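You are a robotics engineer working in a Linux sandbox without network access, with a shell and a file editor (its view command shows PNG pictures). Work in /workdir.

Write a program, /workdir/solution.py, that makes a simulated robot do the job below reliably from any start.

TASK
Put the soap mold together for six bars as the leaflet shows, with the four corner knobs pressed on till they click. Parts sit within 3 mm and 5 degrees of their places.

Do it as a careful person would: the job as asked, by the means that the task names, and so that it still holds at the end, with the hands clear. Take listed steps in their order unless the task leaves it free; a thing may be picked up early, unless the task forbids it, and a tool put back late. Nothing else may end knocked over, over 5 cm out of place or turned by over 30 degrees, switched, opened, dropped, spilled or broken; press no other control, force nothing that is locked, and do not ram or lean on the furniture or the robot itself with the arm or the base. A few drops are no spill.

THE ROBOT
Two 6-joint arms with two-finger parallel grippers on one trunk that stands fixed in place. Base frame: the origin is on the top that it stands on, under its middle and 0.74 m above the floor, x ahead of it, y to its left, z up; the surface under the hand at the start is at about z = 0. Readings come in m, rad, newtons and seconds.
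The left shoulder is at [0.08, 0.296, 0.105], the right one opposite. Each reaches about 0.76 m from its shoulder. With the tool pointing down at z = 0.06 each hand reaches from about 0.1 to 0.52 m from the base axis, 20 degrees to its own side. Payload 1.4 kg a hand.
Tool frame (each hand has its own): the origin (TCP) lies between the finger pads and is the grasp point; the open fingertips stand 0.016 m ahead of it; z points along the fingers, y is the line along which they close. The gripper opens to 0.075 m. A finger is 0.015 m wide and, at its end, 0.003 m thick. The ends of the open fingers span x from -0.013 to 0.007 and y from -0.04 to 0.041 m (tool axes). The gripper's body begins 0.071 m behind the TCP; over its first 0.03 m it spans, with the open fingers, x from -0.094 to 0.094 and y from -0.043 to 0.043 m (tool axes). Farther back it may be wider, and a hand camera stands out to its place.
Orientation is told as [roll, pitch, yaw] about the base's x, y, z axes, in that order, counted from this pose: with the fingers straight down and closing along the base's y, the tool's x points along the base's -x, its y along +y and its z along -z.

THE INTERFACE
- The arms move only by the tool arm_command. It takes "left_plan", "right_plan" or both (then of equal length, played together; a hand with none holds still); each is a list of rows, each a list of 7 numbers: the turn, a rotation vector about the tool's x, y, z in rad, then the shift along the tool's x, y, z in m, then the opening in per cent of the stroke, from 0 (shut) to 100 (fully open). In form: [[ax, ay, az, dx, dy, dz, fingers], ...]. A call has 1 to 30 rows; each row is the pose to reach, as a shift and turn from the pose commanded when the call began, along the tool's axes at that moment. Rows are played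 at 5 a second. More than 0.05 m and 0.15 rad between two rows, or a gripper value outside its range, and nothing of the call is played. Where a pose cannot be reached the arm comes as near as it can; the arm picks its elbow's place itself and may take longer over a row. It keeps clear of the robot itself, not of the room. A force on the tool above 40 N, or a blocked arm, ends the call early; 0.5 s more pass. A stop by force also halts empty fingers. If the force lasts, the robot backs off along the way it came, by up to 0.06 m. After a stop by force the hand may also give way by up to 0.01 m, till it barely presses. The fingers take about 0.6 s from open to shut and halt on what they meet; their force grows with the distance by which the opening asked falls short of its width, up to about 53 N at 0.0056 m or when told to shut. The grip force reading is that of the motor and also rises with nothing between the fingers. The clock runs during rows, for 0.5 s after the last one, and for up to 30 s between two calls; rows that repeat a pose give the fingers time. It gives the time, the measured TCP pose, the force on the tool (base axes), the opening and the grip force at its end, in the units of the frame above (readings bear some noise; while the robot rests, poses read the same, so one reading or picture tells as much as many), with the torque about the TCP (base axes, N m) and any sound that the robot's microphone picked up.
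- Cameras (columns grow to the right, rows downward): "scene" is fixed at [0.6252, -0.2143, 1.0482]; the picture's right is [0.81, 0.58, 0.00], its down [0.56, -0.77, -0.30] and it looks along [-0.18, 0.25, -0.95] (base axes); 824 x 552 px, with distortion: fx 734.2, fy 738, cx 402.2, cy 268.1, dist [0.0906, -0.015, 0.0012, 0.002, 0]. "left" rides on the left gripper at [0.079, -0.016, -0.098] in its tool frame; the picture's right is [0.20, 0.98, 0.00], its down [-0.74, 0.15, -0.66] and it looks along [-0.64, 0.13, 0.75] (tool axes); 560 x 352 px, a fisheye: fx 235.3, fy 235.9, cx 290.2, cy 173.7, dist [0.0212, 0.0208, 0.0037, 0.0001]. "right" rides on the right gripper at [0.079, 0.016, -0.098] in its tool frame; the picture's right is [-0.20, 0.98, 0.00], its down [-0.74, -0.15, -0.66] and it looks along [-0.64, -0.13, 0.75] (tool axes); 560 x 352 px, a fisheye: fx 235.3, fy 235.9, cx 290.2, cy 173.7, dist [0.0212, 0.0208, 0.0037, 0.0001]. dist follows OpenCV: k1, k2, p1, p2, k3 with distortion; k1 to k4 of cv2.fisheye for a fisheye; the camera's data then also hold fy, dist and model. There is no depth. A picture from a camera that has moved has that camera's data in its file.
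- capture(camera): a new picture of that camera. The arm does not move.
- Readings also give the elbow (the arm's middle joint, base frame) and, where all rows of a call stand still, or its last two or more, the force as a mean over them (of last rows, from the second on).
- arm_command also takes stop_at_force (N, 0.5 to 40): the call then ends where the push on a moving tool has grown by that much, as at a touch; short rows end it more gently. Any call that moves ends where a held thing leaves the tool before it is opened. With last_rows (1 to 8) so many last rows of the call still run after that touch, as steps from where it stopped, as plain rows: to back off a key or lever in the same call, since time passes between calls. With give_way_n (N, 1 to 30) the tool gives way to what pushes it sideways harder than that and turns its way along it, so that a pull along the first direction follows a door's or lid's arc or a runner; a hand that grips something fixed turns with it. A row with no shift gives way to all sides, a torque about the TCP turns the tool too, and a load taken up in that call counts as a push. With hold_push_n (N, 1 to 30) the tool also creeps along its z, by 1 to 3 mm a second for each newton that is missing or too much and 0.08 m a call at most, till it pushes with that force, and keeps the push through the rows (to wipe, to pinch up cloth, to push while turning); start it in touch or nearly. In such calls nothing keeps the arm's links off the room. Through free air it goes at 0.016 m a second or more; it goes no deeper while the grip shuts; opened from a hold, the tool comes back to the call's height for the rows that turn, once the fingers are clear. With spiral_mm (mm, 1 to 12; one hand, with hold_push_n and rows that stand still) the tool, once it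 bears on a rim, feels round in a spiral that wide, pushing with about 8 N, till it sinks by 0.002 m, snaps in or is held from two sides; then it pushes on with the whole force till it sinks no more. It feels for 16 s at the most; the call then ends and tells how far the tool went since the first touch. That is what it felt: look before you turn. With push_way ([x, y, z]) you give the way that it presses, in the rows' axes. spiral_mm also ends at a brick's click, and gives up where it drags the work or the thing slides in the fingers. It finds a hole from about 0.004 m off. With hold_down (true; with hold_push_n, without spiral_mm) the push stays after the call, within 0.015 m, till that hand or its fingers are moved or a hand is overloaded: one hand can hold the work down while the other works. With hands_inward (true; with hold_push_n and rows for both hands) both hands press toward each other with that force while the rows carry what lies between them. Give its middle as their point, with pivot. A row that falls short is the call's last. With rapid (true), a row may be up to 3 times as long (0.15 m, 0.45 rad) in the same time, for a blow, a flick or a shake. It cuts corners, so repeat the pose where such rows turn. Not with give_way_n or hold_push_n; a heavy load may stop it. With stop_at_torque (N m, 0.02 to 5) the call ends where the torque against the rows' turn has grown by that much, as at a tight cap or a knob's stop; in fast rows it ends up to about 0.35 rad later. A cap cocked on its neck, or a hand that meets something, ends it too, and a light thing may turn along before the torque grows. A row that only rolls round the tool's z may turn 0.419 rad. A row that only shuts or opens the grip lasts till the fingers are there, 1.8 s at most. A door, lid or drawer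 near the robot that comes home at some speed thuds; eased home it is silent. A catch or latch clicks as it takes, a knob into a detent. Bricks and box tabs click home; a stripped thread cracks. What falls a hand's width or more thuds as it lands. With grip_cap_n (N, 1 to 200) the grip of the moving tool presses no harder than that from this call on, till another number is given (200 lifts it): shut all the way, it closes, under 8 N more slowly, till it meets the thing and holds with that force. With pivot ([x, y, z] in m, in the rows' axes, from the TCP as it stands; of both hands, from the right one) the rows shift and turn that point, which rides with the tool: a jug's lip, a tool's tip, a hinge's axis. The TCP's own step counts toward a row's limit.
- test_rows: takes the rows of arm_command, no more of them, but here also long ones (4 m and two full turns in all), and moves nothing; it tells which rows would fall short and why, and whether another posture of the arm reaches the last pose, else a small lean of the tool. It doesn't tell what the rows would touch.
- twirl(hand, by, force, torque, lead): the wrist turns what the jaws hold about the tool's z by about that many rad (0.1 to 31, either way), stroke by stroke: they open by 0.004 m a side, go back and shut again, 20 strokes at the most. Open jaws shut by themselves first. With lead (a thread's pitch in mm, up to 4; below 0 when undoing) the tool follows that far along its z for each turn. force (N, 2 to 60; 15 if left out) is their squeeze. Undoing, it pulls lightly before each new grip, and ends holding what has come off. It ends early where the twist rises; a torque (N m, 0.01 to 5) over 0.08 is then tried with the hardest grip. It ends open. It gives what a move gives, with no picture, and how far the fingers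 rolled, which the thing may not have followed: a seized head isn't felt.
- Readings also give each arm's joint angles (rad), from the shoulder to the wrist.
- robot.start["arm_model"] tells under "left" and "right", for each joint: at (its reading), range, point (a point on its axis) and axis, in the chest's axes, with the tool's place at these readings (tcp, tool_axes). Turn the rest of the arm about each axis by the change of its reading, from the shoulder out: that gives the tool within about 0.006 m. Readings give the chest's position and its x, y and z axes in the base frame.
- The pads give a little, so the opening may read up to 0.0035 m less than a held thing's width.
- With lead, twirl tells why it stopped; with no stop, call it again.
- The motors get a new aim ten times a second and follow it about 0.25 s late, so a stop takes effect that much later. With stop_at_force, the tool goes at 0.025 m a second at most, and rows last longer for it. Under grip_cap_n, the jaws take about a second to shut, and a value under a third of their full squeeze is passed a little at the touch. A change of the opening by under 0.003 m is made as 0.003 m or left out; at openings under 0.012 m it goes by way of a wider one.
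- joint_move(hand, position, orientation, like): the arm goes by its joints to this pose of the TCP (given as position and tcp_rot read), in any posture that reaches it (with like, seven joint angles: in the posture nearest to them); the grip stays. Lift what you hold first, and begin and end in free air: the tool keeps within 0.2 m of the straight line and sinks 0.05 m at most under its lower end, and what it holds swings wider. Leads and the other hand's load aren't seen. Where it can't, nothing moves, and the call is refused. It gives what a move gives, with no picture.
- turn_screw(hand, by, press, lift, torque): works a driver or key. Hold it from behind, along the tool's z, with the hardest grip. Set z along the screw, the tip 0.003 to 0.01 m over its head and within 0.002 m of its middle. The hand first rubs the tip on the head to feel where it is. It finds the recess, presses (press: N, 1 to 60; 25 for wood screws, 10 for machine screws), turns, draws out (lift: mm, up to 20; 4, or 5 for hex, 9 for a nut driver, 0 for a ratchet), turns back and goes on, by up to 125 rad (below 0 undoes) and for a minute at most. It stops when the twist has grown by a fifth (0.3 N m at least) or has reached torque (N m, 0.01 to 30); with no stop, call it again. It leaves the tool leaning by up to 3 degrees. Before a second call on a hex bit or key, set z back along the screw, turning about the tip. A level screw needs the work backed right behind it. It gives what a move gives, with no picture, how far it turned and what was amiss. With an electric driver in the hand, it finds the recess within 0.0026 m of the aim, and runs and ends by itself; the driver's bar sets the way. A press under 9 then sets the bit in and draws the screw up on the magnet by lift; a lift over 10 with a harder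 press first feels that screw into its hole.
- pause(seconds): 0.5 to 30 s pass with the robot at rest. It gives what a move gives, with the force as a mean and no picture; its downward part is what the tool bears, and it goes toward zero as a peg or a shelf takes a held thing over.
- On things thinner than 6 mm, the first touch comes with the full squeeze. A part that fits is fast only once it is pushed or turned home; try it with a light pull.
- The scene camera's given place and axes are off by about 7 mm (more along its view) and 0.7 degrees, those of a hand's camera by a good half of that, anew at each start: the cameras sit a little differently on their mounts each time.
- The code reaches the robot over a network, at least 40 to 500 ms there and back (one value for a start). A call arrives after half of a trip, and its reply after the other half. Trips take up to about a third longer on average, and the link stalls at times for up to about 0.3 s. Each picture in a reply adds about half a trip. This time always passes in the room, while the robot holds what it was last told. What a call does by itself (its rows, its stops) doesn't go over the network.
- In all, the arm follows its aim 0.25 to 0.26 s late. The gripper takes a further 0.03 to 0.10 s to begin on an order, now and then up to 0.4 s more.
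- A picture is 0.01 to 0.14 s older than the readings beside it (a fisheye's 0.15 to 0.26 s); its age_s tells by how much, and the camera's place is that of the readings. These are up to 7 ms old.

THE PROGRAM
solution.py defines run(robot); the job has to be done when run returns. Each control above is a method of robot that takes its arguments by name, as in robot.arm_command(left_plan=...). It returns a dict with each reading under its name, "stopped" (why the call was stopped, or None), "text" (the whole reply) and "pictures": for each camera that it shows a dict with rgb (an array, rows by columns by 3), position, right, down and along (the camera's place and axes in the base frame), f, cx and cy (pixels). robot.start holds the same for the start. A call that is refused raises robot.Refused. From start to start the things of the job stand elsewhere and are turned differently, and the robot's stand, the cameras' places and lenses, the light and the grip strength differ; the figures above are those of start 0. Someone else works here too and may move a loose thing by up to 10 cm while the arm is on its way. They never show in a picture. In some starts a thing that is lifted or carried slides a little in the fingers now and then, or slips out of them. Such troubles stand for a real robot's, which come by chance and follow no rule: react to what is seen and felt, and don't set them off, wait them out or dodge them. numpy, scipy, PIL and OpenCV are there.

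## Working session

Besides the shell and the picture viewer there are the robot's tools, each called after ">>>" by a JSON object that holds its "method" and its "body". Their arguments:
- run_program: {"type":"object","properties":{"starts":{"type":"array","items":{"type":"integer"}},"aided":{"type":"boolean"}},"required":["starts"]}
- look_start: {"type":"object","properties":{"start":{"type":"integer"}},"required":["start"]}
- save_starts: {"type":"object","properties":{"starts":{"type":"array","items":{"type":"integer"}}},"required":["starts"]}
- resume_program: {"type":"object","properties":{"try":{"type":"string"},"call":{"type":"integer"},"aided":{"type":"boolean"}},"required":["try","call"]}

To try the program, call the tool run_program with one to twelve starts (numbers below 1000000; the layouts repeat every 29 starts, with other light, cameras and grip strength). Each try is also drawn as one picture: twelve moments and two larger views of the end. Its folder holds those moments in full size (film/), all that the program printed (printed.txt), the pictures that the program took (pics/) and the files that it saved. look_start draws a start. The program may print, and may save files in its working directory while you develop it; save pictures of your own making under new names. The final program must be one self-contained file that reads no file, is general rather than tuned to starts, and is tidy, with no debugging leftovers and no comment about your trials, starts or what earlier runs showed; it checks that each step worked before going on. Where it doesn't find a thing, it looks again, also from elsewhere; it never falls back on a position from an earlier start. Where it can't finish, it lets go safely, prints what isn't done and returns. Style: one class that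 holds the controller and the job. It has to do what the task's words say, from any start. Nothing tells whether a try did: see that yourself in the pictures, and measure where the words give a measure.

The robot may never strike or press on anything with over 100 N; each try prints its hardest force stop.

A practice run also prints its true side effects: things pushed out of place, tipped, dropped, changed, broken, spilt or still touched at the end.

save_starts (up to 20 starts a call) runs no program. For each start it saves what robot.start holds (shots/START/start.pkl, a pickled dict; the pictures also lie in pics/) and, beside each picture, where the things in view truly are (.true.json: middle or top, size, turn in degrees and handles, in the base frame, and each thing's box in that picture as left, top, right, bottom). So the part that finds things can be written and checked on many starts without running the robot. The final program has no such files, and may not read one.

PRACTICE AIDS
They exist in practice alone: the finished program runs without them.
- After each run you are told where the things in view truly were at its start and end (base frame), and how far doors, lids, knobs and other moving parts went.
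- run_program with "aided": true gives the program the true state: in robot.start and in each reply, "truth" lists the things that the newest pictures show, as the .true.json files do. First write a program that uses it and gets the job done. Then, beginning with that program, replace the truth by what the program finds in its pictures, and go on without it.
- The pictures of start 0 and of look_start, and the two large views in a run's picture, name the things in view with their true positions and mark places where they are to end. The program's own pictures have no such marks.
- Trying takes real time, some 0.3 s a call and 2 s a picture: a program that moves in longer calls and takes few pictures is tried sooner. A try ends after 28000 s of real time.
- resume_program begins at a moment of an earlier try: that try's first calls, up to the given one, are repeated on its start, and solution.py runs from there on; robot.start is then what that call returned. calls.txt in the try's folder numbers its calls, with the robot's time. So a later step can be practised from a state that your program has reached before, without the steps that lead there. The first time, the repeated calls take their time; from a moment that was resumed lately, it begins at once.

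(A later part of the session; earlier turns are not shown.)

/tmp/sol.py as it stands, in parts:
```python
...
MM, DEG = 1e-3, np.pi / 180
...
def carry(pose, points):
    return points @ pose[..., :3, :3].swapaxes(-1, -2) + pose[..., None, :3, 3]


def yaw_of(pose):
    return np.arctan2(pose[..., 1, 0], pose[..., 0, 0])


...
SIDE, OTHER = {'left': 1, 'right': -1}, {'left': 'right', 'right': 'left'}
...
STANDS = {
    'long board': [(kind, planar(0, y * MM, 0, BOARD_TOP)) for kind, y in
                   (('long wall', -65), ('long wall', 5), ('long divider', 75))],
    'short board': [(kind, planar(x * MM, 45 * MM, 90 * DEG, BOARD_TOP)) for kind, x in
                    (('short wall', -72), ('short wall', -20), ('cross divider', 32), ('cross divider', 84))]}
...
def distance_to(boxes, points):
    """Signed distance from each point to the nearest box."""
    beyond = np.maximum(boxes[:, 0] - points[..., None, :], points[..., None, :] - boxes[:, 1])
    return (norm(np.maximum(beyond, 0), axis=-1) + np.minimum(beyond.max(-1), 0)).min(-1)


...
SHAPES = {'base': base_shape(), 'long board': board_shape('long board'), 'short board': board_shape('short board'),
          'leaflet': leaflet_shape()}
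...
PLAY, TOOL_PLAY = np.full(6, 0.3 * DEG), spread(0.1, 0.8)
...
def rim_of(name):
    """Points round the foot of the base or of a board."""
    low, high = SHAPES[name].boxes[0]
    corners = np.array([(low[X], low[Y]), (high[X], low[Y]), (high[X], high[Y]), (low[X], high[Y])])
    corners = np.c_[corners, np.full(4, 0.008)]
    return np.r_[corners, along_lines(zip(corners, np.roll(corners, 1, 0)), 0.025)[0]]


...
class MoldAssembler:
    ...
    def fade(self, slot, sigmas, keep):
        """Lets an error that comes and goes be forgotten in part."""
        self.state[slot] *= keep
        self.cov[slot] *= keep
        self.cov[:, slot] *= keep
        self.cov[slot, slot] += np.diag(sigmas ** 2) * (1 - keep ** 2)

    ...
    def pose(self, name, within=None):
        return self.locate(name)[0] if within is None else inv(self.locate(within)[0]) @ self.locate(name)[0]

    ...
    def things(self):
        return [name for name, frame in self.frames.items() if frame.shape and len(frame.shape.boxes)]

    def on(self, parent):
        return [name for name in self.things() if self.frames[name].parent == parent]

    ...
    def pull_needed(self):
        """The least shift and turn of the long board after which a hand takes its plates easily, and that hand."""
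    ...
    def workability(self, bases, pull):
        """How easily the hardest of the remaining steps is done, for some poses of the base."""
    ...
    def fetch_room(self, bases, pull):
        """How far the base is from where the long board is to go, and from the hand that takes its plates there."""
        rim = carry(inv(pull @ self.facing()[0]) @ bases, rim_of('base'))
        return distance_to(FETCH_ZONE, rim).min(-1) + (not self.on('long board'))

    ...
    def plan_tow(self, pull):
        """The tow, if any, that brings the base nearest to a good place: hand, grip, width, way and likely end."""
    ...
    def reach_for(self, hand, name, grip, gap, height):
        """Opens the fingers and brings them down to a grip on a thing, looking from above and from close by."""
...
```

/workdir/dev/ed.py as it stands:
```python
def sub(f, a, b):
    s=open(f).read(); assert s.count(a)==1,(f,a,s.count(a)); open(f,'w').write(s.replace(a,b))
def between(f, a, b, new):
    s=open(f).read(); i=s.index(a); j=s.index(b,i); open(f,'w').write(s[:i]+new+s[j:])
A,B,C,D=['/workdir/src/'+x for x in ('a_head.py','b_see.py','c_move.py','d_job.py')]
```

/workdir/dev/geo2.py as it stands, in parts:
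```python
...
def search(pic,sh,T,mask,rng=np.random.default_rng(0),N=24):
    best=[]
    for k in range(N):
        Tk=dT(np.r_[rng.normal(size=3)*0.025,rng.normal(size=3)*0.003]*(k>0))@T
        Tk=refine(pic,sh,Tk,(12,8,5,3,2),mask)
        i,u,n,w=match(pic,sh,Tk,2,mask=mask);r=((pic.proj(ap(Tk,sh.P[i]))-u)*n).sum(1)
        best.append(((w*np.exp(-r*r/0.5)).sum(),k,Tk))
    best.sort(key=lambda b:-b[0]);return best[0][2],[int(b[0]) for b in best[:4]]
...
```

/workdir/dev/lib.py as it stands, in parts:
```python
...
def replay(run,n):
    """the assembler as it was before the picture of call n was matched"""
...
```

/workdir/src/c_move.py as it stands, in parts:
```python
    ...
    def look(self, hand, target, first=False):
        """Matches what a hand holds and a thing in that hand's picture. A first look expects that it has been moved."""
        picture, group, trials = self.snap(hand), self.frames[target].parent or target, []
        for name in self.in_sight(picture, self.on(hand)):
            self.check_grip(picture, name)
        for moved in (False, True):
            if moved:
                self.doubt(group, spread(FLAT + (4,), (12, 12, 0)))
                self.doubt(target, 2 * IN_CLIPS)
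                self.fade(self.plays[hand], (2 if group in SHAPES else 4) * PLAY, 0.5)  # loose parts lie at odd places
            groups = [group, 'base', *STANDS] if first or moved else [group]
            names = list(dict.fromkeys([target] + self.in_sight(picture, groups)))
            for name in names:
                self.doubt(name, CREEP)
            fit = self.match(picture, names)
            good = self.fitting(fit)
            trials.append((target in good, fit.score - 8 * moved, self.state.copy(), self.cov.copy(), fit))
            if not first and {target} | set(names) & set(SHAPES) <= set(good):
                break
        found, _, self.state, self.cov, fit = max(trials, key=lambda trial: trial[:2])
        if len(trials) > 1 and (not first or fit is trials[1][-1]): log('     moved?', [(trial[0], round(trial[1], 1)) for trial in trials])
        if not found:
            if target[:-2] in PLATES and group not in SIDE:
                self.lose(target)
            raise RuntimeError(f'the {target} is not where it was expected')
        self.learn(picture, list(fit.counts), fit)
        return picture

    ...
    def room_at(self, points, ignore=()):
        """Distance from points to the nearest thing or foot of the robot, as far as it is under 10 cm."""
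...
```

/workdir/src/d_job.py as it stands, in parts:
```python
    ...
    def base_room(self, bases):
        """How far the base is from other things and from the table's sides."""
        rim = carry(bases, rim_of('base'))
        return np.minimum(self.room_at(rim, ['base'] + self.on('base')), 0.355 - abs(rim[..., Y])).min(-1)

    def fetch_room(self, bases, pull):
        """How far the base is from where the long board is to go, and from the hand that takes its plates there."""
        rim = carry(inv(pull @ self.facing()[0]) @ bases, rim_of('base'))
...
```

View /tmp/a.png

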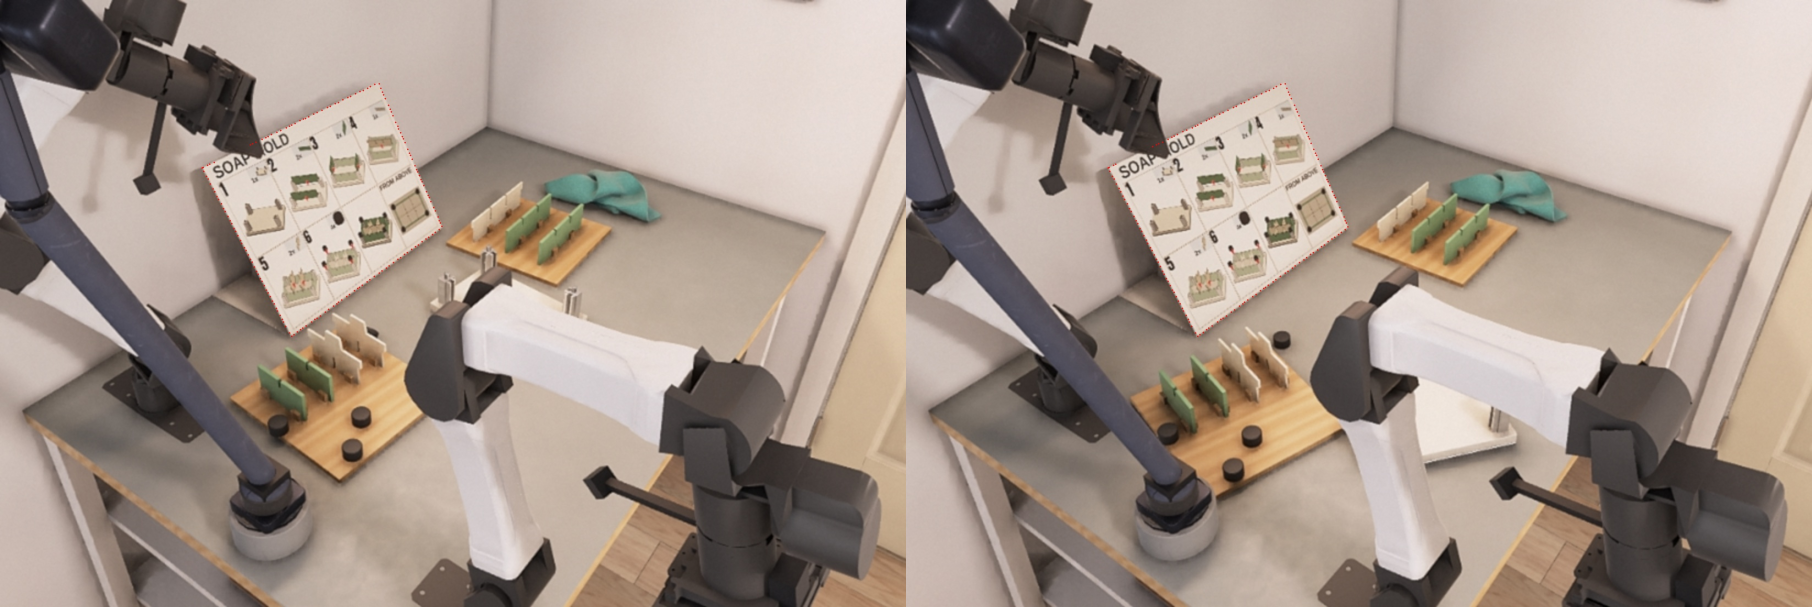

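```bash
cd /workdir/dev; export OMP_NUM_THREADS=1 OPENBLAS_NUM_THREADS=1; cat > q11.py <<'EOF'
"""tow plans of recorded first tows: how deep do they go into the short board"""
from lib import *
import re
def log(*a): pass
def planar_room(m,bases):
    rim=carry(bases,rim_of('base'))
    return np.min([distance_to(SHAPES[n].boxes[:1,:,:2],carry(inv(m.pose(n)),rim)[...,:2]).min(-1) for n in STANDS],0)
cases=[]
for f in sorted(glob.glob('/workdir/runs/04[156]_*/log.txt')):
    T=open(f).read()
    a=re.search(r"> tow_base #(\d+)[^\n]*\n> reach_for[^\n]*\n(?:     moved[^\n]*\n)?  #(\d+) ",T)
    if a: cases.append((f.split('/')[-2],int(a[2])))
part=int(sys.argv[1])
for run,n in cases[part::2]:
    m,pic,_=replay(run,n); m.random=np.random.default_rng(0)
    if 'leaflet' not in m.things(): continue
    for h in SIDE: m.joints[h]=m.homes[h]
    pull,_=m.pull_needed(); t=time.time(); plan=m.plan_tow(pull)
    if plan is None: print(run,'no plan'); continue
    hand,grip,width,leads,end=plan
    print(run,hand,'end',end[:2,3],round(yaw_of(end)/DEG),'room way %.0f end %.0f start %.0f'%(planar_room(m,leads).min()/MM,planar_room(m,end[None])[0]/MM,planar_room(m,m.pose('base')[None])[0]/MM),'work %.2f fetch %.0f'%(m.workability(end[None],pull)[0],m.fetch_room(end[None],pull)[0]/MM),'%.0fs'%(time.time()-t),flush=True)
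EOF
(timeout 570 python3 q11.py 0 > /tmp/q_0.txt 2>&1 &  timeout 570 python3 q11.py 1 > /tmp/q_1.txt 2>&1; wait); sort /tmp/q_[01].txt | tee /tmp/q11_old.txt
```

```text
041_start475 right end [ 0.484 -0.15 ] 127 room way 16 end 75 start 20 work -0.04 fetch 15 4s
041_start476 left end [ 0.487 -0.196] 117 room way 26 end 113 start 26 work 0.17 fetch 43 3s
041_start477 right end [ 0.466 -0.167] 116 room way 36 end 78 start 49 work 0.29 fetch 30 3s
041_start478 left end [ 0.426 -0.175] 129 room way 18 end 59 start 26 work 0.40 fetch 41 3s
041_start479 right end [ 0.443 -0.167] -52 room way 24 end 68 start 42 work 0.33 fetch 42 4s
041_start480 left end [ 0.476 -0.069] 154 room way 7 end 36 start 24 work -0.04 fetch -2 4s
041_start481 right end [ 0.459 -0.161] 123 room way 17 end 65 start 47 work 0.28 fetch 32 4s
041_start482 right end [ 0.469 -0.18 ] 106 room way 47 end 74 start 58 work 0.21 fetch 29 3s
041_start483 right end [ 0.454 -0.173] 148 room way -7 end 66 start 16 work 0.21 fetch 45 4s
041_start485 right end [ 0.451 -0.191] 101 room way 16 end 70 start 19 work 0.16 fetch 41 4s
041_start487 left end [ 0.442 -0.132] 118 room way 0 end 40 start 20 work 0.35 fetch -2 4s
045_start500 right end [ 0.467 -0.163] 129 room way 44 end 86 start 48 work 0.19 fetch 40 3s
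045_start501 right end [ 0.459 -0.188] 137 room way 14 end 99 start 22 work 0.23 fetch 25 3s
045_start502 right end [ 0.463 -0.186] 112 room way 44 end 82 start 47 work 0.30 fetch 41 3s
045_start503 right end [ 0.442 -0.175] 119 room way 26 end 71 start 25 work 0.38 fetch 39 3s
045_start504 right end [ 0.474 -0.158] 129 room way 15 end 73 start 19 work 0.13 fetch 14 4s
045_start505 left end [ 0.487 -0.175] 117 room way 26 end 91 start 25 work 0.15 fetch 11 3s
045_start506 right end [ 0.481 -0.179] 110 room way 53 end 85 start 49 work 0.22 fetch 10 3s
045_start507 left end [ 0.436 -0.191] 111 room way 39 end 88 start 25 work 0.37 fetch 68 3s
045_start508 right end [ 0.44 -0.2 ] -32 room way -1 end 53 start 41 work 0.27 fetch 52 3s
045_start509 right end [ 0.45  -0.158] 145 room way 8 end 65 start 23 work 0.22 fetch 34 4s
045_start510 right end [ 0.468 -0.171] 121 room way 22 end 69 start 48 work 0.25 fetch 31 4s
045_start511 right end [ 0.463 -0.149] 118 room way 25 end 45 start 55 work 0.27 fetch -2 3s
046_start512 left end [ 0.488 -0.072] 132 room way 21 end 25 start 44 work -0.04 fetch -2 4s
046_start513 left end [ 0.468 -0.079] -47 room way 35 end 38 start 36 work -0.04 fetch -2 4s
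046_start514 right end [ 0.451 -0.187] 101 room way 16 end 70 start 19 work 0.17 fetch 41 4s
046_start516 right end [ 0.466 -0.166] 145 room way 12 end 87 start 20 work 0.10 fetch 39 4s
046_start517 right end [ 0.452 -0.18 ] 143 room way 6 end 74 start 32 work 0.24 fetch 33 4s
046_start518 left end [0.371 0.187] 101 room way 35 end 35 start 30 work 0.28 fetch 35 4s
046_start519 right end [ 0.468 -0.166] 140 room way 11 end 79 start 34 work 0.12 fetch 52 4s
046_start520 right end [ 0.45  -0.157] 119 room way 29 end 60 start 37 work 0.34 fetch 21 3s
046_start521 left end [ 0.453 -0.174] 107 room way 27 end 72 start 69 work 0.32 fetch 19 3s
046_start522 right end [ 0.36  -0.129] 147 room way -47 end -47 start 38 work 0.43 fetch 18 3s
046_start523 right end [ 0.477 -0.196] 117 room way 28 end 100 start 26 work 0.24 fetch 37 4s
```

```bash
cd /workdir/dev; python3 - <<'EOF'
from ed import *
sub(D, '''        rim = carry(bases, rim_of('base'))
        return np.minimum(self.room_at(rim, ['base'] + self.on('base')), 0.355 - abs(rim[..., Y])).min(-1)
''', '''        rim = carry(bases, rim_of('base'))
        rooms = [distance_to(SHAPES[board].boxes[:1, :, :2], carry(inv(self.pose(board)), rim)[..., :2])
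                 for board in STANDS]  # seen from above, so that a deep overlap counts in full
        return np.min(rooms + [self.room_at(rim, ['base'] + self.on('base')), 0.355 - abs(rim[..., Y])], 0).min(-1)
''')
sub(C, "self.fade(self.plays[hand], (2 if group in SHAPES else 4) * PLAY, 0.5)  # loose parts lie at odd places", "self.fade(self.plays[hand], (2 if group in SHAPES else 4) * PLAY, 0.5)  # more in odd postures")
EOF
export OMP_NUM_THREADS=1 OPENBLAS_NUM_THREADS=1; (timeout 570 python3 q11.py 0 > /tmp/q_0.txt 2>&1 &  timeout 570 python3 q11.py 1 > /tmp/q_1.txt 2>&1; wait); sort /tmp/q_[01].txt > /tmp/q11_new.txt; diff <(sed 's/ [0-9]*s$//' /tmp/q11_old.txt) <(sed 's/ [0-9]*s$//' /tmp/q11_new.txt)
```

```text
11c11
< 041_start487 left end [ 0.442 -0.132] 118 room way 0 end 40 start 20 work 0.35 fetch -2
---
> 041_start487 left end [ 0.484 -0.056] 135 room way 24 end 22 start 20 work -0.04 fetch -2
33c33
< 046_start522 right end [ 0.36  -0.129] 147 room way -47 end -47 start 38 work 0.43 fetch 18
---
> 046_start522 right end [ 0.435 -0.197] 151 room way 31 end 31 start 38 work 0.26 fetch 39
```

```bash
cd /workdir && cat dev/build.sh && dev/build.sh final && wc -l solution.py && awk 'length>120 {print FILENAME": "FNR": "length}' solution.py; python3 -m py_compile solution.py && echo compiled; grep -n "log(\|mishap_hook\|open(\|pickle\|truth\|imwrite\|savez\|TODO\|debug" solution.py; grep -n "print(" solution.py; python3 -m pyflakes solution.py 2>/dev/null
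```

```text
#!/bin/bash
cd /workdir
if [ "$1" = final ]; then cat src/[a-e]_*.py | grep -v -E '^ *(if .*: )?log\(|self\.mishap_hook\(\)' > solution.py; else cat src/[a-e]_*.py dev/hook.py $1 > solution.py; fi
python3 -m py_compile solution.py && wc -l solution.py
2235 solution.py
2235 solution.py
compiled
453:            'white': np.clip(np.log(np.minimum(red, grey)), -0.1, 0.5),
455:            'dark': -np.log(np.maximum(red, np.maximum(green, blue)))}
770:        for grade in np.round(np.linspace(np.clip(np.log(sizes.max() / 3.75) / np.log(1.5), 0, 4), 0, 3)):
2208:        print(f"Gave up, as {reason or 'nothing brings the job on'}. Not done: {', '.join(undone)}.")
2223:                    return print('The mold is put together.')
```

```bash
cd /workdir && grep -n "#" solution.py | head -150; grep -n "^class \|^def " solution.py
```

```text
30:# ---------------------------------------------------------------- poses (all of these also take stacks of poses)
89:# ---------------------------------------------------------------- the arms
173:# ---------------------------------------------------------------- shapes (dimensions in millimetres)
295:    radius, half = KNOB_RADIUS - 0.3 * MM, KNOB_HALF - 0.4 * MM  # its rims are rounded
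345:# ---------------------------------------------------------------- pictures
491:# ---------------------------------------------------------------- grips
584:# ---------------------------------------------------------------- the robot and its job
611:    # ------------------------------------------------------------ what is known
691:    # ------------------------------------------------------------ matching pictures
845:    # ------------------------------------------------------------ searching the table
878:            if name == 'leaflet':  # it stands along a wall, and its print shows from the front only
1019:    # ------------------------------------------------------------ searching for a plate that got away
1134:                self.fade(self.plays[hand], (2 if group in SHAPES else 4) * PLAY, 0.5)  # more in odd postures
1240:    # ------------------------------------------------------------ keeping clear
1336:    # ------------------------------------------------------------ moving
1447:        self.calibrate_afresh()  # the leaflet's printed frame is too like its outline to calibrate a camera by
1460:    # ------------------------------------------------------------ planning
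1522:                 for board in STANDS]  # seen from above, so that a deep overlap counts in full
1669:    # ------------------------------------------------------------ making room to work
1759:            if now[Z, 3] < BOARD_TOP - 2 * MM:  # it cannot be in the board, so it has slid up in the fingers
1777:        height = max(4 - 1.5 * self.pushes, 1) * MM  # fingertips that are too high slide over the board
1811:    # ------------------------------------------------------------ taking and placing
1930:    # ------------------------------------------------------------ the plates
1974:    # ------------------------------------------------------------ the knobs
2143:    # ------------------------------------------------------------ the job
2218:                if mishap and self.setbacks % 3 == 0:  # a false match may have spoilt the calibration
20:def mesh(*ranges):
25:def piecewise(function, rows, size=400):
32:def shift(x=0., y=0., z=0.):
39:def spin(axis, angle):
48:def planar(x, y, yaw, z=0.):
52:def from_vector(vector):
59:def to_vector(pose):
63:def carry(pose, points):
67:def yaw_of(pose):
71:def level(pose):
75:def wrap(angle, period=2 * np.pi):
79:def between(start, end, share):
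84:def spread(turn, move):
103:def root_of(hand):
107:def pointing(yaw, tilt):
112:def arm_frames(hand, joints):
121:def joints_for(hand, pose):
137:def windup(hand, joints, point, force):
143:def slack(joints):
148:def gripper_boxes(gap):
157:def arm_balls(hand, joints, gap):
175:def as_boxes(rows):
180:def along_lines(lines, step=MM):
190:def solid(rows, plain=()):
207:def wireframe(lines, rows=()):
212:def plate(thickness, *bands):
222:def base_shape():
232:def leaflet_shape():
239:def finger_shape(hand):
275:def clips_of(part):
281:def board_shape(name):
291:def knob_outline(eye):
309:def knob_height(tilt):
314:def hidden(points, eye, boxes, skin=0.2 * MM):
327:def eclipsed(points, eye, middles, radii):
334:def distance_to(boxes, points):
340:def distance_to_rod(points, start, end):
347:def camera_pose(shot):
353:def develop(camera, shot):
360:def project(picture, points):
380:def in_view(picture, pixels):
387:def sample(image, pixels, how=cv2.INTER_LINEAR):
391:def nearest_edges(picture, pixels, normals, reach):
406:def edge_gaps(picture):
419:def edge_odds(picture, blur, pixels, normals):
429:def changed(picture, before):
435:def plate_support(picture, shape, views, blur):
446:def colour_cues(rgb, table):
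458:def rim_pattern(cue, height, half_x, half_y, width=0.015):
465:def board_pattern(name):
512:def plate_grips(kind):
517:def loose_grips(kind):
529:def by_edges(grip):
534:def well_held(kind, grips):
541:def heading_to(hand, places):
546:def pinching(places, headings, tilts, depth=3 * MM):
551:def backed(tools, distance):
556:def rim_of(name):
564:def pushed(board, length, turn, steps=8):
572:def towed(base, post, moves, steps=8):
591:class MoldAssembler:
2234:def run(robot):
```

>>> {"method": "run_program", "body": {"starts": [551,524,525,526,527,528,529,530,531,532,533,534]}}

```text
start 551: the program ran to its end; ended at 776 s after 429 calls; force stops 0; side effects: none; picture: runs/047_start551/film.png
truly, at the start (base frame, m): soap mold base middle [0.538, -0.007, 0.042], turned -95.0 degrees; long mold wall middle [0.779, 0.03, 0.035], turned 2.0 degrees; short mold wall middle [0.157, 0.139, 0.035], turned 86.0 degrees; cross divider middle [0.26, 0.131, 0.045], turned 86.0 degrees; long mold wall middle [0.776, 0.1, 0.035], turned 2.0 degrees; short mold wall middle [0.208, 0.135, 0.035], turned 86.0 degrees; cross divider middle [0.312, 0.127, 0.045], turned 86.0 degrees; long divider middle [0.773, 0.17, 0.035], turned 2.0 degrees; corner knob middle [0.145, -0.006, 0.019], turned 118.0 degrees; corner knob middle [0.2, 0.025, 0.019], turned -4.0 degrees; corner knob middle [0.117, 0.109, 0.019], turned 144.0 degrees; corner knob middle [0.352, 0.142, 0.015], turned 154.0 degrees; soap mold leaflet middle [0.491, 0.348, 0.133], turned 0.0 degrees; parts board middle [0.225, 0.089, 0.012], turned -4.0 degrees; parts board middle [0.776, 0.095, 0.012], turned 2.0 degrees
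truly, at the end (base frame, m): soap mold base middle [0.415, -0.185, 0.042], turned -47.0 degrees; long mold wall middle [0.375, -0.224, 0.047], turned -47.0 degrees; short mold wall middle [0.353, -0.119, 0.047], turned 43.0 degrees; cross divider middle [0.396, -0.164, 0.057], turned 43.0 degrees; long mold wall middle [0.457, -0.147, 0.047], turned -47.0 degrees; short mold wall middle [0.477, -0.251, 0.047], turned 43.0 degrees; cross divider middle [0.435, -0.207, 0.057], turned 43.0 degrees; long divider middle [0.416, -0.186, 0.047], turned -47.0 degrees; corner knob middle [0.313, -0.157, 0.081], turned 66.0 degrees; corner knob middle [0.436, -0.289, 0.081], turned -71.0 degrees; corner knob middle [0.395, -0.081, 0.081], turned 44.0 degrees; corner knob middle [0.518, -0.212, 0.081], turned 84.0 degrees; soap mold leaflet middle [0.491, 0.348, 0.133], turned 0.0 degrees; parts board middle [0.223, 0.089, 0.012], turned -4.0 degrees
The mold is put together.

start 524: the program ran to its end; ended at 770 s after 406 calls; force stops 0; side effects: none; picture: runs/047_start524/film.png
truly, at the start (base frame, m): soap mold base middle [0.32, 0.205, 0.042], turned -1.0 degrees; long mold wall middle [0.338, -0.102, 0.035], turned -91.0 degrees; short mold wall middle [0.438, 0.547, 0.035], turned 0.0 degrees; cross divider middle [0.438, 0.443, 0.045], turned 0.0 degrees; long mold wall middle [0.408, -0.103, 0.035], turned -91.0 degrees; short mold wall middle [0.438, 0.495, 0.035], turned 0.0 degrees; cross divider middle [0.438, 0.391, 0.045], turned 0.0 degrees; long divider middle [0.478, -0.105, 0.035], turned -91.0 degrees; corner knob middle [0.31, 0.58, 0.019], turned -180.0 degrees; corner knob middle [0.328, 0.495, 0.019], turned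 -90.0 degrees; corner knob middle [0.308, 0.372, 0.019], turned 5.0 degrees; corner knob middle [0.353, 0.352, 0.015], turned 112.0 degrees; teal washcloth middle [0.355, -0.28, 0.023], its own corners [[0.35, -0.289, 0.003], [0.463, -0.302, 0.005], [0.404, -0.333, 0.036], [0.226, -0.307, 0.003]], 26% lying open; parts board middle [0.403, -0.103, 0.012], turned -91.0 degrees; parts board middle [0.393, 0.475, 0.012], turned -90.0 degrees
truly, at the end (base frame, m): soap mold base middle [0.347, 0.183, 0.042], turned 14.0 degrees; long mold wall middle [0.36, 0.128, 0.047], turned 13.0 degrees; short mold wall middle [0.259, 0.161, 0.047], turned -76.0 degrees; cross divider middle [0.318, 0.176, 0.057], turned -76.0 degrees; long mold wall middle [0.334, 0.237, 0.047], turned 13.0 degrees; short mold wall middle [0.435, 0.203, 0.047], turned -76.0 degrees; cross divider middle [0.375, 0.19, 0.057], turned -77.0 degrees; long divider middle [0.347, 0.183, 0.047], turned -167.0 degrees; corner knob middle [0.447, 0.149, 0.081], turned 118.0 degrees; corner knob middle [0.421, 0.258, 0.081], turned -127.0 degrees; corner knob middle [0.272, 0.107, 0.081], turned -66.0 degrees; corner knob middle [0.246, 0.216, 0.081], turned -103.0 degrees; teal washcloth middle [0.355, -0.28, 0.023], its own corners [[0.35, -0.289, 0.003], [0.463, -0.302, 0.005], [0.404, -0.333, 0.036], [0.226, -0.307, 0.003]], 26% lying open; parts board middle [0.393, 0.474, 0.012], turned -90.0 degrees; parts board middle [0.404, -0.102, 0.012], turned -91.0 degrees
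The mold is put together.

start 525: the program ran to its end; ended at 952 s after 494 calls; force stops 0; side effects: none; picture: runs/047_start525/film.png
truly, at the start (base frame, m): soap mold base middle [0.486, 0.03, 0.042], turned -173.0 degrees; long mold wall middle [0.78, 0.02, 0.035], turned 12.0 degrees; short mold wall middle [0.153, 0.138, 0.035], turned 90.0 degrees; cross divider middle [0.257, 0.138, 0.045], turned 90.0 degrees; long mold wall middle [0.765, 0.088, 0.035], turned 12.0 degrees; short mold wall middle [0.205, 0.138, 0.035], turned 90.0 degrees; cross divider middle [0.309, 0.138, 0.045], turned 90.0 degrees; long divider middle [0.751, 0.157, 0.035], turned 12.0 degrees; corner knob middle [0.094, 0.158, 0.009], turned 162.0 degrees; corner knob middle [0.101, 0.077, 0.014], turned -115.0 degrees; corner knob middle [0.122, 0.009, 0.019], turned -9.0 degrees; corner knob middle [0.309, 0.028, 0.019], turned 0.0 degrees; soap mold leaflet middle [0.521, 0.348, 0.133], turned 0.0 degrees; parts board middle [0.225, 0.093, 0.012], turned 0.0 degrees; parts board middle [0.766, 0.084, 0.012], turned 12.0 degrees
truly, at the end (base frame, m): soap mold base middle [0.43, -0.169, 0.042], turned 154.0 degrees; long mold wall middle [0.404, -0.22, 0.047], turned -26.0 degrees; short mold wall middle [0.349, -0.13, 0.047], turned 64.0 degrees; cross divider middle [0.403, -0.157, 0.057], turned 63.0 degrees; long mold wall middle [0.455, -0.118, 0.047], turned -26.0 degrees; short mold wall middle [0.511, -0.21, 0.047], turned 64.0 degrees; cross divider middle [0.456, -0.182, 0.057], turned 63.0 degrees; long divider middle [0.429, -0.169, 0.047], turned -26.0 degrees; corner knob middle [0.536, -0.159, 0.081], turned 7.0 degrees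; corner knob middle [0.374, -0.079, 0.081], turned -151.0 degrees; corner knob middle [0.325, -0.18, 0.081], turned -73.0 degrees; corner knob middle [0.486, -0.26, 0.081], turned -45.0 degrees; parts board middle [0.224, 0.093, 0.012], turned 0.0 degrees; soap mold leaflet middle [0.521, 0.348, 0.133], turned 0.0 degrees
The mold is put together.

start 526: the program ran to its end; ended at 1248 s after 529 calls; force stops 0; side effects: none; picture: runs/047_start526/film.png
truly, at the start (base frame, m): soap mold base middle [0.539, 0.015, 0.042], turned -109.0 degrees; long mold wall middle [0.775, 0.028, 0.035], turned 0.0 degrees; short mold wall middle [0.153, 0.138, 0.035], turned 90.0 degrees; cross divider middle [0.257, 0.138, 0.045], turned 90.0 degrees; long mold wall middle [0.775, 0.098, 0.035], turned 0.0 degrees; short mold wall middle [0.205, 0.138, 0.035], turned 90.0 degrees; cross divider middle [0.309, 0.138, 0.045], turned 90.0 degrees; long divider middle [0.775, 0.168, 0.035], turned 0.0 degrees; corner knob middle [0.347, 0.076, 0.016], turned -94.0 degrees; corner knob middle [0.35, 0.172, 0.014], turned 63.0 degrees; corner knob middle [0.203, 0.035, 0.019], turned -15.0 degrees; corner knob middle [0.103, 0.157, 0.015], turned -118.0 degrees; soap mold leaflet middle [0.455, 0.339, 0.133], turned -3.0 degrees; parts board middle [0.225, 0.093, 0.012], turned 0.0 degrees; parts board middle [0.775, 0.093, 0.012], turned 0.0 degrees
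truly, at the end (base frame, m): soap mold base middle [0.459, -0.151, 0.042], turned -66.0 degrees; long mold wall middle [0.511, -0.128, 0.047], turned -66.0 degrees; short mold wall middle [0.423, -0.068, 0.047], turned 24.0 degrees; cross divider middle [0.447, -0.124, 0.057], turned 23.0 degrees; long mold wall middle [0.408, -0.173, 0.047], turned -67.0 degrees; short mold wall middle [0.495, -0.233, 0.047], turned 24.0 degrees; cross divider middle [0.471, -0.176, 0.057], turned 23.0 degrees; long divider middle [0.459, -0.15, 0.047], turned -66.0 degrees; corner knob middle [0.444, -0.256, 0.081], turned -106.0 degrees; corner knob middle [0.546, -0.211, 0.081], turned -26.0 degrees; corner knob middle [0.372, -0.091, 0.081], turned -44.0 degrees; corner knob middle [0.474, -0.046, 0.081], turned 118.0 degrees; soap mold leaflet middle [0.455, 0.339, 0.133], turned -3.0 degrees; parts board middle [0.225, 0.093, 0.012], turned 0.0 degrees
The mold is put together.

start 527: the program ran to its end; ended at 801 s after 432 calls; force stops 0; side effects: none; picture: runs/047_start527/film.png
truly, at the start (base frame, m): soap mold base middle [0.5, 0.048, 0.042], turned -160.0 degrees; long mold wall middle [0.766, 0.026, 0.035], turned 2.0 degrees; short mold wall middle [0.128, 0.111, 0.035], turned 100.0 degrees; cross divider middle [0.23, 0.13, 0.045], turned 100.0 degrees; long mold wall middle [0.763, 0.096, 0.035], turned 2.0 degrees; short mold wall middle [0.179, 0.12, 0.035], turned 100.0 degrees; cross divider middle [0.281, 0.139, 0.045], turned 100.0 degrees; long divider middle [0.761, 0.166, 0.035], turned 2.0 degrees; corner knob middle [0.16, 0.035, 0.019], turned -56.0 degrees; corner knob middle [0.237, 0.033, 0.019], turned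 63.0 degrees; corner knob middle [0.104, 0.048, 0.019], turned -55.0 degrees; corner knob middle [0.301, 0.031, 0.019], turned 10.0 degrees; soap mold leaflet middle [0.444, 0.351, 0.133], turned 0.0 degrees; parts board middle [0.207, 0.08, 0.012], turned 10.0 degrees; parts board middle [0.764, 0.091, 0.012], turned 2.0 degrees
truly, at the end (base frame, m): soap mold base middle [0.444, -0.146, 0.042], turned 150.0 degrees; long mold wall middle [0.415, -0.194, 0.047], turned -30.0 degrees; short mold wall middle [0.365, -0.1, 0.047], turned 60.0 degrees; cross divider middle [0.419, -0.131, 0.057], turned 60.0 degrees; long mold wall middle [0.472, -0.096, 0.047], turned -30.0 degrees; short mold wall middle [0.521, -0.191, 0.047], turned 60.0 degrees; cross divider middle [0.469, -0.16, 0.057], turned 60.0 degrees; long divider middle [0.443, -0.146, 0.047], turned -30.0 degrees; corner knob middle [0.338, -0.148, 0.081], turned -99.0 degrees; corner knob middle [0.493, -0.24, 0.081], turned 17.0 degrees; corner knob middle [0.55, -0.143, 0.081], turned -117.0 degrees; corner knob middle [0.395, -0.052, 0.081], turned -13.0 degrees; soap mold leaflet middle [0.444, 0.351, 0.133], turned 0.0 degrees; parts board middle [0.205, 0.079, 0.012], turned 10.0 degrees
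The mold is put together.

start 528: the program ran to its end; ended at 857 s after 439 calls; force stops 0; side effects: none; picture: runs/047_start528/film.png
truly, at the start (base frame, m): soap mold base middle [0.517, 0.041, 0.042], turned 123.0 degrees; long mold wall middle [0.781, 0.024, 0.035], turned -5.0 degrees; short mold wall middle [0.154, 0.134, 0.035], turned 93.0 degrees; cross divider middle [0.258, 0.141, 0.045], turned 93.0 degrees; long mold wall middle [0.787, 0.094, 0.035], turned -5.0 degrees; short mold wall middle [0.206, 0.138, 0.035], turned 93.0 degrees; cross divider middle [0.31, 0.144, 0.045], turned 93.0 degrees; long divider middle [0.793, 0.164, 0.035], turned -5.0 degrees; corner knob middle [0.195, 0.046, 0.019], turned -15.0 degrees; corner knob middle [0.109, 0.034, 0.015], turned 91.0 degrees; corner knob middle [0.265, 0.031, 0.019], turned 3.0 degrees; corner knob middle [0.359, 0.214, 0.014], turned -83.0 degrees; soap mold leaflet middle [0.456, 0.347, 0.133], turned -1.0 degrees; parts board middle [0.229, 0.094, 0.012], turned 3.0 degrees
truly, at the end (base frame, m): soap mold base middle [0.462, -0.174, 0.042], turned 125.0 degrees; long mold wall middle [0.508, -0.141, 0.047], turned -55.0 degrees; short mold wall middle [0.409, -0.1, 0.047], turned 35.0 degrees; cross divider middle [0.445, -0.15, 0.057], turned 35.0 degrees; long mold wall middle [0.415, -0.206, 0.047], turned -55.0 degrees; short mold wall middle [0.514, -0.248, 0.047], turned 35.0 degrees; cross divider middle [0.479, -0.197, 0.057], turned 35.0 degrees; long divider middle [0.462, -0.174, 0.047], turned -55.0 degrees; corner knob middle [0.468, -0.28, 0.081], turned -75.0 degrees; corner knob middle [0.364, -0.133, 0.081], turned -35.0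 degrees; corner knob middle [0.455, -0.068, 0.081], turned -14.0 degrees; corner knob middle [0.559, -0.215, 0.081], turned 157.0 degrees; soap mold leaflet middle [0.456, 0.347, 0.133], turned -1.0 degrees; parts board middle [0.229, 0.093, 0.012], turned 3.0 degrees
The mold is put together.

start 529: the program ran to its end; ended at 909 s after 467 calls; force stops 0; side effects: none; picture: runs/047_start529/film.png
truly, at the start (base frame, m): soap mold base middle [0.503, 0.014, 0.042], turned -4.0 degrees; long mold wall middle [0.78, 0.034, 0.035], turned 1.0 degrees; short mold wall middle [0.144, 0.133, 0.035], turned 89.0 degrees; cross divider middle [0.248, 0.131, 0.045], turned 89.0 degrees; long mold wall middle [0.779, 0.104, 0.035], turned 1.0 degrees; short mold wall middle [0.196, 0.132, 0.035], turned 89.0 degrees; cross divider middle [0.3, 0.129, 0.045], turned 89.0 degrees; long divider middle [0.779, 0.174, 0.035], turned 1.0 degrees; corner knob middle [0.105, 0.07, 0.019], turned 153.0 degrees; corner knob middle [0.217, 0.028, 0.019], turned -48.0 degrees; corner knob middle [0.121, 0.22, 0.014], turned 178.0 degrees; corner knob middle [0.35, 0.002, 0.009], turned 22.0 degrees; soap mold leaflet middle [0.487, 0.348, 0.133], turned 1.0 degrees; parts board middle [0.215, 0.086, 0.012], turned -1.0 degrees; parts board middle [0.78, 0.099, 0.012], turned 1.0 degrees
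truly, at the end (base frame, m): soap mold base middle [0.409, -0.176, 0.042], turned -25.0 degrees; long mold wall middle [0.385, -0.227, 0.047], turned -25.0 degrees; short mold wall middle [0.327, -0.139, 0.047], turned 65.0 degrees; cross divider middle [0.382, -0.164, 0.057], turned 65.0 degrees; long mold wall middle [0.432, -0.125, 0.047], turned -25.0 degrees; short mold wall middle [0.492, -0.214, 0.047], turned 65.0 degrees; cross divider middle [0.435, -0.187, 0.057], turned 65.0 degrees; long divider middle [0.409, -0.176, 0.047], turned -24.0 degrees; corner knob middle [0.468, -0.265, 0.081], turned 75.0 degrees; corner knob middle [0.351, -0.088, 0.081], turned -75.0 degrees; corner knob middle [0.515, -0.163, 0.081], turned 1.0 degrees; corner knob middle [0.304, -0.189, 0.081], turned 7.0 degrees; soap mold leaflet middle [0.487, 0.348, 0.133], turned 1.0 degrees; parts board middle [0.215, 0.086, 0.012], turned -1.0 degrees
The mold is put together.

start 530: the program ran to its end; ended at 877 s after 444 calls; force stops 0; side effects: none; picture: runs/047_start530/film.png
truly, at the start (base frame, m): soap mold base middle [0.501, 0.086, 0.042], turned 145.0 degrees; long mold wall middle [0.773, 0.027, 0.035], turned 2.0 degrees; short mold wall middle [0.151, 0.151, 0.035], turned 86.0 degrees; cross divider middle [0.255, 0.143, 0.045], turned 86.0 degrees; long mold wall middle [0.771, 0.097, 0.035], turned 2.0 degrees; short mold wall middle [0.203, 0.147, 0.035], turned 86.0 degrees; cross divider middle [0.306, 0.139, 0.045], turned 86.0 degrees; long divider middle [0.769, 0.167, 0.035], turned 2.0 degrees; corner knob middle [0.111, 0.184, 0.019], turned -99.0 degrees; corner knob middle [0.111, 0.126, 0.019], turned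 156.0 degrees; corner knob middle [0.199, 0.062, 0.019], turned -160.0 degrees; corner knob middle [0.124, 0.053, 0.019], turned 152.0 degrees; soap mold leaflet middle [0.521, 0.349, 0.133], turned 0.0 degrees; parts board middle [0.219, 0.101, 0.012], turned -4.0 degrees; parts board middle [0.771, 0.092, 0.012], turned 2.0 degrees
truly, at the end (base frame, m): soap mold base middle [0.436, -0.158, 0.042], turned 127.0 degrees; long mold wall middle [0.481, -0.124, 0.047], turned -53.0 degrees; short mold wall middle [0.381, -0.086, 0.047], turned 37.0 degrees; cross divider middle [0.418, -0.135, 0.057], turned 37.0 degrees; long mold wall middle [0.391, -0.192, 0.047], turned -53.0 degrees; short mold wall middle [0.491, -0.23, 0.047], turned 37.0 degrees; cross divider middle [0.454, -0.181, 0.057], turned 37.0 degrees; long divider middle [0.436, -0.158, 0.047], turned -53.0 degrees; corner knob middle [0.535, -0.195, 0.081], turned 91.0 degrees; corner knob middle [0.426, -0.052, 0.081], turned 115.0 degrees; corner knob middle [0.446, -0.263, 0.081], turned 137.0 degrees; corner knob middle [0.337, -0.121, 0.081], turned 105.0 degrees; parts board middle [0.219, 0.101, 0.012], turned -4.0 degrees; soap mold leaflet middle [0.521, 0.349, 0.133], turned 0.0 degrees
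The mold is put together.

start 531: the program ran to its end; ended at 946 s after 475 calls; force stops 0; side effects: none; picture: runs/047_start531/film.png
truly, at the start (base frame, m): soap mold base middle [0.494, 0.001, 0.042], turned -112.0 degrees; long mold wall middle [0.766, 0.041, 0.035], turned 0.0 degrees; short mold wall middle [0.153, 0.138, 0.035], turned 90.0 degrees; cross divider middle [0.257, 0.138, 0.045], turned 90.0 degrees; long mold wall middle [0.766, 0.111, 0.035], turned 0.0 degrees; short mold wall middle [0.205, 0.138, 0.035], turned 90.0 degrees; cross divider middle [0.309, 0.138, 0.045], turned 90.0 degrees; long divider middle [0.765, 0.181, 0.035], turned 0.0 degrees; corner knob middle [0.126, -0.007, 0.019], turned -67.0 degrees; corner knob middle [0.093, 0.047, 0.014], turned 84.0 degrees; corner knob middle [0.113, 0.143, 0.019], turned -32.0 degrees; corner knob middle [0.349, 0.154, 0.015], turned -1.0 degrees; soap mold leaflet middle [0.492, 0.344, 0.133], turned 1.0 degrees; parts board middle [0.225, 0.093, 0.012], turned 0.0 degrees; parts board middle [0.766, 0.106, 0.012], turned 0.0 degrees
truly, at the end (base frame, m): soap mold base middle [0.416, -0.149, 0.042], turned -53.0 degrees; long mold wall middle [0.462, -0.115, 0.047], turned -53.0 degrees; short mold wall middle [0.362, -0.076, 0.047], turned 37.0 degrees; cross divider middle [0.399, -0.125, 0.057], turned 37.0 degrees; long mold wall middle [0.372, -0.182, 0.047], turned -53.0 degrees; short mold wall middle [0.472, -0.221, 0.047], turned 37.0 degrees; cross divider middle [0.435, -0.171, 0.057], turned 37.0 degrees; long divider middle [0.417, -0.148, 0.047], turned -53.0 degrees; corner knob middle [0.318, -0.111, 0.081], turned -119.0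 degrees; corner knob middle [0.407, -0.043, 0.081], turned -175.0 degrees; corner knob middle [0.426, -0.254, 0.081], turned -124.0 degrees; corner knob middle [0.515, -0.187, 0.081], turned -75.0 degrees; soap mold leaflet middle [0.492, 0.344, 0.133], turned 1.0 degrees; parts board middle [0.214, 0.087, 0.012], turned -4.0 degrees
The mold is put together.

start 532: the program ran to its end; ended at 1024 s after 465 calls; force stops 0; side effects: none; picture: runs/047_start532/film.png
truly, at the start (base frame, m): soap mold base middle [0.506, -0.011, 0.042], turned 168.0 degrees; long mold wall middle [0.767, 0.018, 0.035], turned -3.0 degrees; short mold wall middle [0.153, 0.138, 0.035], turned 90.0 degrees; cross divider middle [0.257, 0.138, 0.045], turned 90.0 degrees; long mold wall middle [0.771, 0.088, 0.035], turned -3.0 degrees; short mold wall middle [0.205, 0.138, 0.035], turned 90.0 degrees; cross divider middle [0.309, 0.138, 0.045], turned 90.0 degrees; long divider middle [0.775, 0.158, 0.035], turned -3.0 degrees; corner knob middle [0.101, 0.002, 0.014], turned 13.0 degrees; corner knob middle [0.35, 0.184, 0.014], turned 43.0 degrees; corner knob middle [0.137, 0.22, 0.015], turned 87.0 degrees; corner knob middle [0.331, -0.011, 0.019], turned 58.0 degrees; soap mold leaflet middle [0.395, 0.349, 0.133], turned -1.0 degrees; parts board middle [0.225, 0.093, 0.012], turned 0.0 degrees; parts board middle [0.771, 0.083, 0.012], turned -3.0 degrees
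truly, at the end (base frame, m): soap mold base middle [0.456, -0.166, 0.042], turned 113.0 degrees; long mold wall middle [0.508, -0.144, 0.047], turned -67.0 degrees; short mold wall middle [0.42, -0.082, 0.047], turned 23.0 degrees; cross divider middle [0.445, -0.139, 0.057], turned 23.0 degrees; long mold wall middle [0.404, -0.187, 0.047], turned -67.0 degrees; short mold wall middle [0.491, -0.249, 0.047], turned 23.0 degrees; cross divider middle [0.468, -0.192, 0.057], turned 23.0 degrees; long divider middle [0.456, -0.165, 0.047], turned -67.0 degrees; corner knob middle [0.44, -0.27, 0.081], turned -157.0 degrees; corner knob middle [0.472, -0.061, 0.081], turned -30.0 degrees; corner knob middle [0.543, -0.226, 0.081], turned -103.0 degrees; corner knob middle [0.369, -0.105, 0.081], turned 46.0 degrees; soap mold leaflet middle [0.395, 0.349, 0.133], turned -1.0 degrees; parts board middle [0.224, 0.093, 0.012], turned 0.0 degrees
The mold is put together.

start 533: the program ran to its end; ended at 761 s after 409 calls; force stops 0; side effects: none; picture: runs/047_start533/film.png
truly, at the start (base frame, m): soap mold base middle [0.454, 0.086, 0.042], turned 101.0 degrees; long mold wall middle [0.75, 0.024, 0.035], turned -11.0 degrees; short mold wall middle [0.153, 0.138, 0.035], turned 90.0 degrees; cross divider middle [0.257, 0.138, 0.045], turned 90.0 degrees; long mold wall middle [0.764, 0.092, 0.035], turned -11.0 degrees; short mold wall middle [0.205, 0.138, 0.035], turned 90.0 degrees; cross divider middle [0.309, 0.138, 0.045], turned 90.0 degrees; long divider middle [0.777, 0.161, 0.035], turned -11.0 degrees; corner knob middle [0.153, 0.028, 0.019], turned 0.0 degrees; corner knob middle [0.099, 0.109, 0.014], turned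 26.0 degrees; corner knob middle [0.257, 0.028, 0.019], turned 0.0 degrees; corner knob middle [0.309, 0.028, 0.019], turned 0.0 degrees; soap mold leaflet middle [0.488, 0.352, 0.133], turned 0.0 degrees; parts board middle [0.225, 0.093, 0.012], turned 0.0 degrees; parts board middle [0.763, 0.087, 0.012], turned -11.0 degrees
truly, at the end (base frame, m): soap mold base middle [0.456, -0.153, 0.042], turned 116.0 degrees; long mold wall middle [0.507, -0.129, 0.047], turned -64.0 degrees; short mold wall middle [0.416, -0.072, 0.047], turned 26.0 degrees; cross divider middle [0.444, -0.128, 0.057], turned 26.0 degrees; long mold wall middle [0.406, -0.178, 0.047], turned -64.0 degrees; short mold wall middle [0.496, -0.235, 0.047], turned 26.0 degrees; cross divider middle [0.47, -0.18, 0.057], turned 26.0 degrees; long divider middle [0.457, -0.154, 0.047], turned -64.0 degrees; corner knob middle [0.366, -0.098, 0.081], turned -38.0 degrees; corner knob middle [0.546, -0.209, 0.081], turned -149.0 degrees; corner knob middle [0.446, -0.259, 0.081], turned -51.0 degrees; corner knob middle [0.467, -0.048, 0.081], turned -29.0 degrees; soap mold leaflet middle [0.488, 0.352, 0.133], turned 0.0 degrees; parts board middle [0.214, 0.089, 0.012], turned -2.0 degrees
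The mold is put together.

start 534: the program ran to its end; ended at 1205 s after 562 calls; force stops 0; side effects: none; picture: runs/047_start534/film.png
truly, at the start (base frame, m): soap mold base middle [0.485, -0.003, 0.042], turned 120.0 degrees; long mold wall middle [0.785, 0.03, 0.035], turned 3.0 degrees; short mold wall middle [0.153, 0.138, 0.035], turned 90.0 degrees; cross divider middle [0.257, 0.138, 0.045], turned 90.0 degrees; long mold wall middle [0.781, 0.1, 0.035], turned 3.0 degrees; short mold wall middle [0.205, 0.138, 0.035], turned 90.0 degrees; cross divider middle [0.309, 0.138, 0.045], turned 90.0 degrees; long divider middle [0.777, 0.17, 0.035], turned 3.0 degrees; corner knob middle [0.118, 0.088, 0.019], turned 108.0 degrees; corner knob middle [0.205, 0.058, 0.019], turned -160.0 degrees; corner knob middle [0.095, 0.176, 0.009], turned 26.0 degrees; corner knob middle [0.309, 0.028, 0.019], turned 0.0 degrees; soap mold leaflet middle [0.502, 0.343, 0.133], turned -3.0 degrees; parts board middle [0.225, 0.093, 0.012], turned 0.0 degrees; parts board middle [0.781, 0.095, 0.012], turned 3.0 degrees
truly, at the end (base frame, m): soap mold base middle [0.414, -0.147, 0.042], turned 159.0 degrees; long mold wall middle [0.393, -0.199, 0.047], turned -21.0 degrees; short mold wall middle [0.329, -0.115, 0.047], turned 69.0 degrees; cross divider middle [0.386, -0.136, 0.057], turned 69.0 degrees; long mold wall middle [0.433, -0.094, 0.047], turned -21.0 degrees; short mold wall middle [0.498, -0.179, 0.047], turned 69.0 degrees; cross divider middle [0.439, -0.157, 0.057], turned 69.0 degrees; long divider middle [0.413, -0.147, 0.047], turned -21.0 degrees; corner knob middle [0.477, -0.231, 0.081], turned 14.0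 degrees; corner knob middle [0.309, -0.167, 0.081], turned 151.0 degrees; corner knob middle [0.518, -0.127, 0.081], turned -9.0 degrees; corner knob middle [0.35, -0.062, 0.081], turned -9.0 degrees; soap mold leaflet middle [0.502, 0.343, 0.133], turned -3.0 degrees; parts board middle [0.224, 0.093, 0.012], turned 0.0 degrees
The mold is put together.
```

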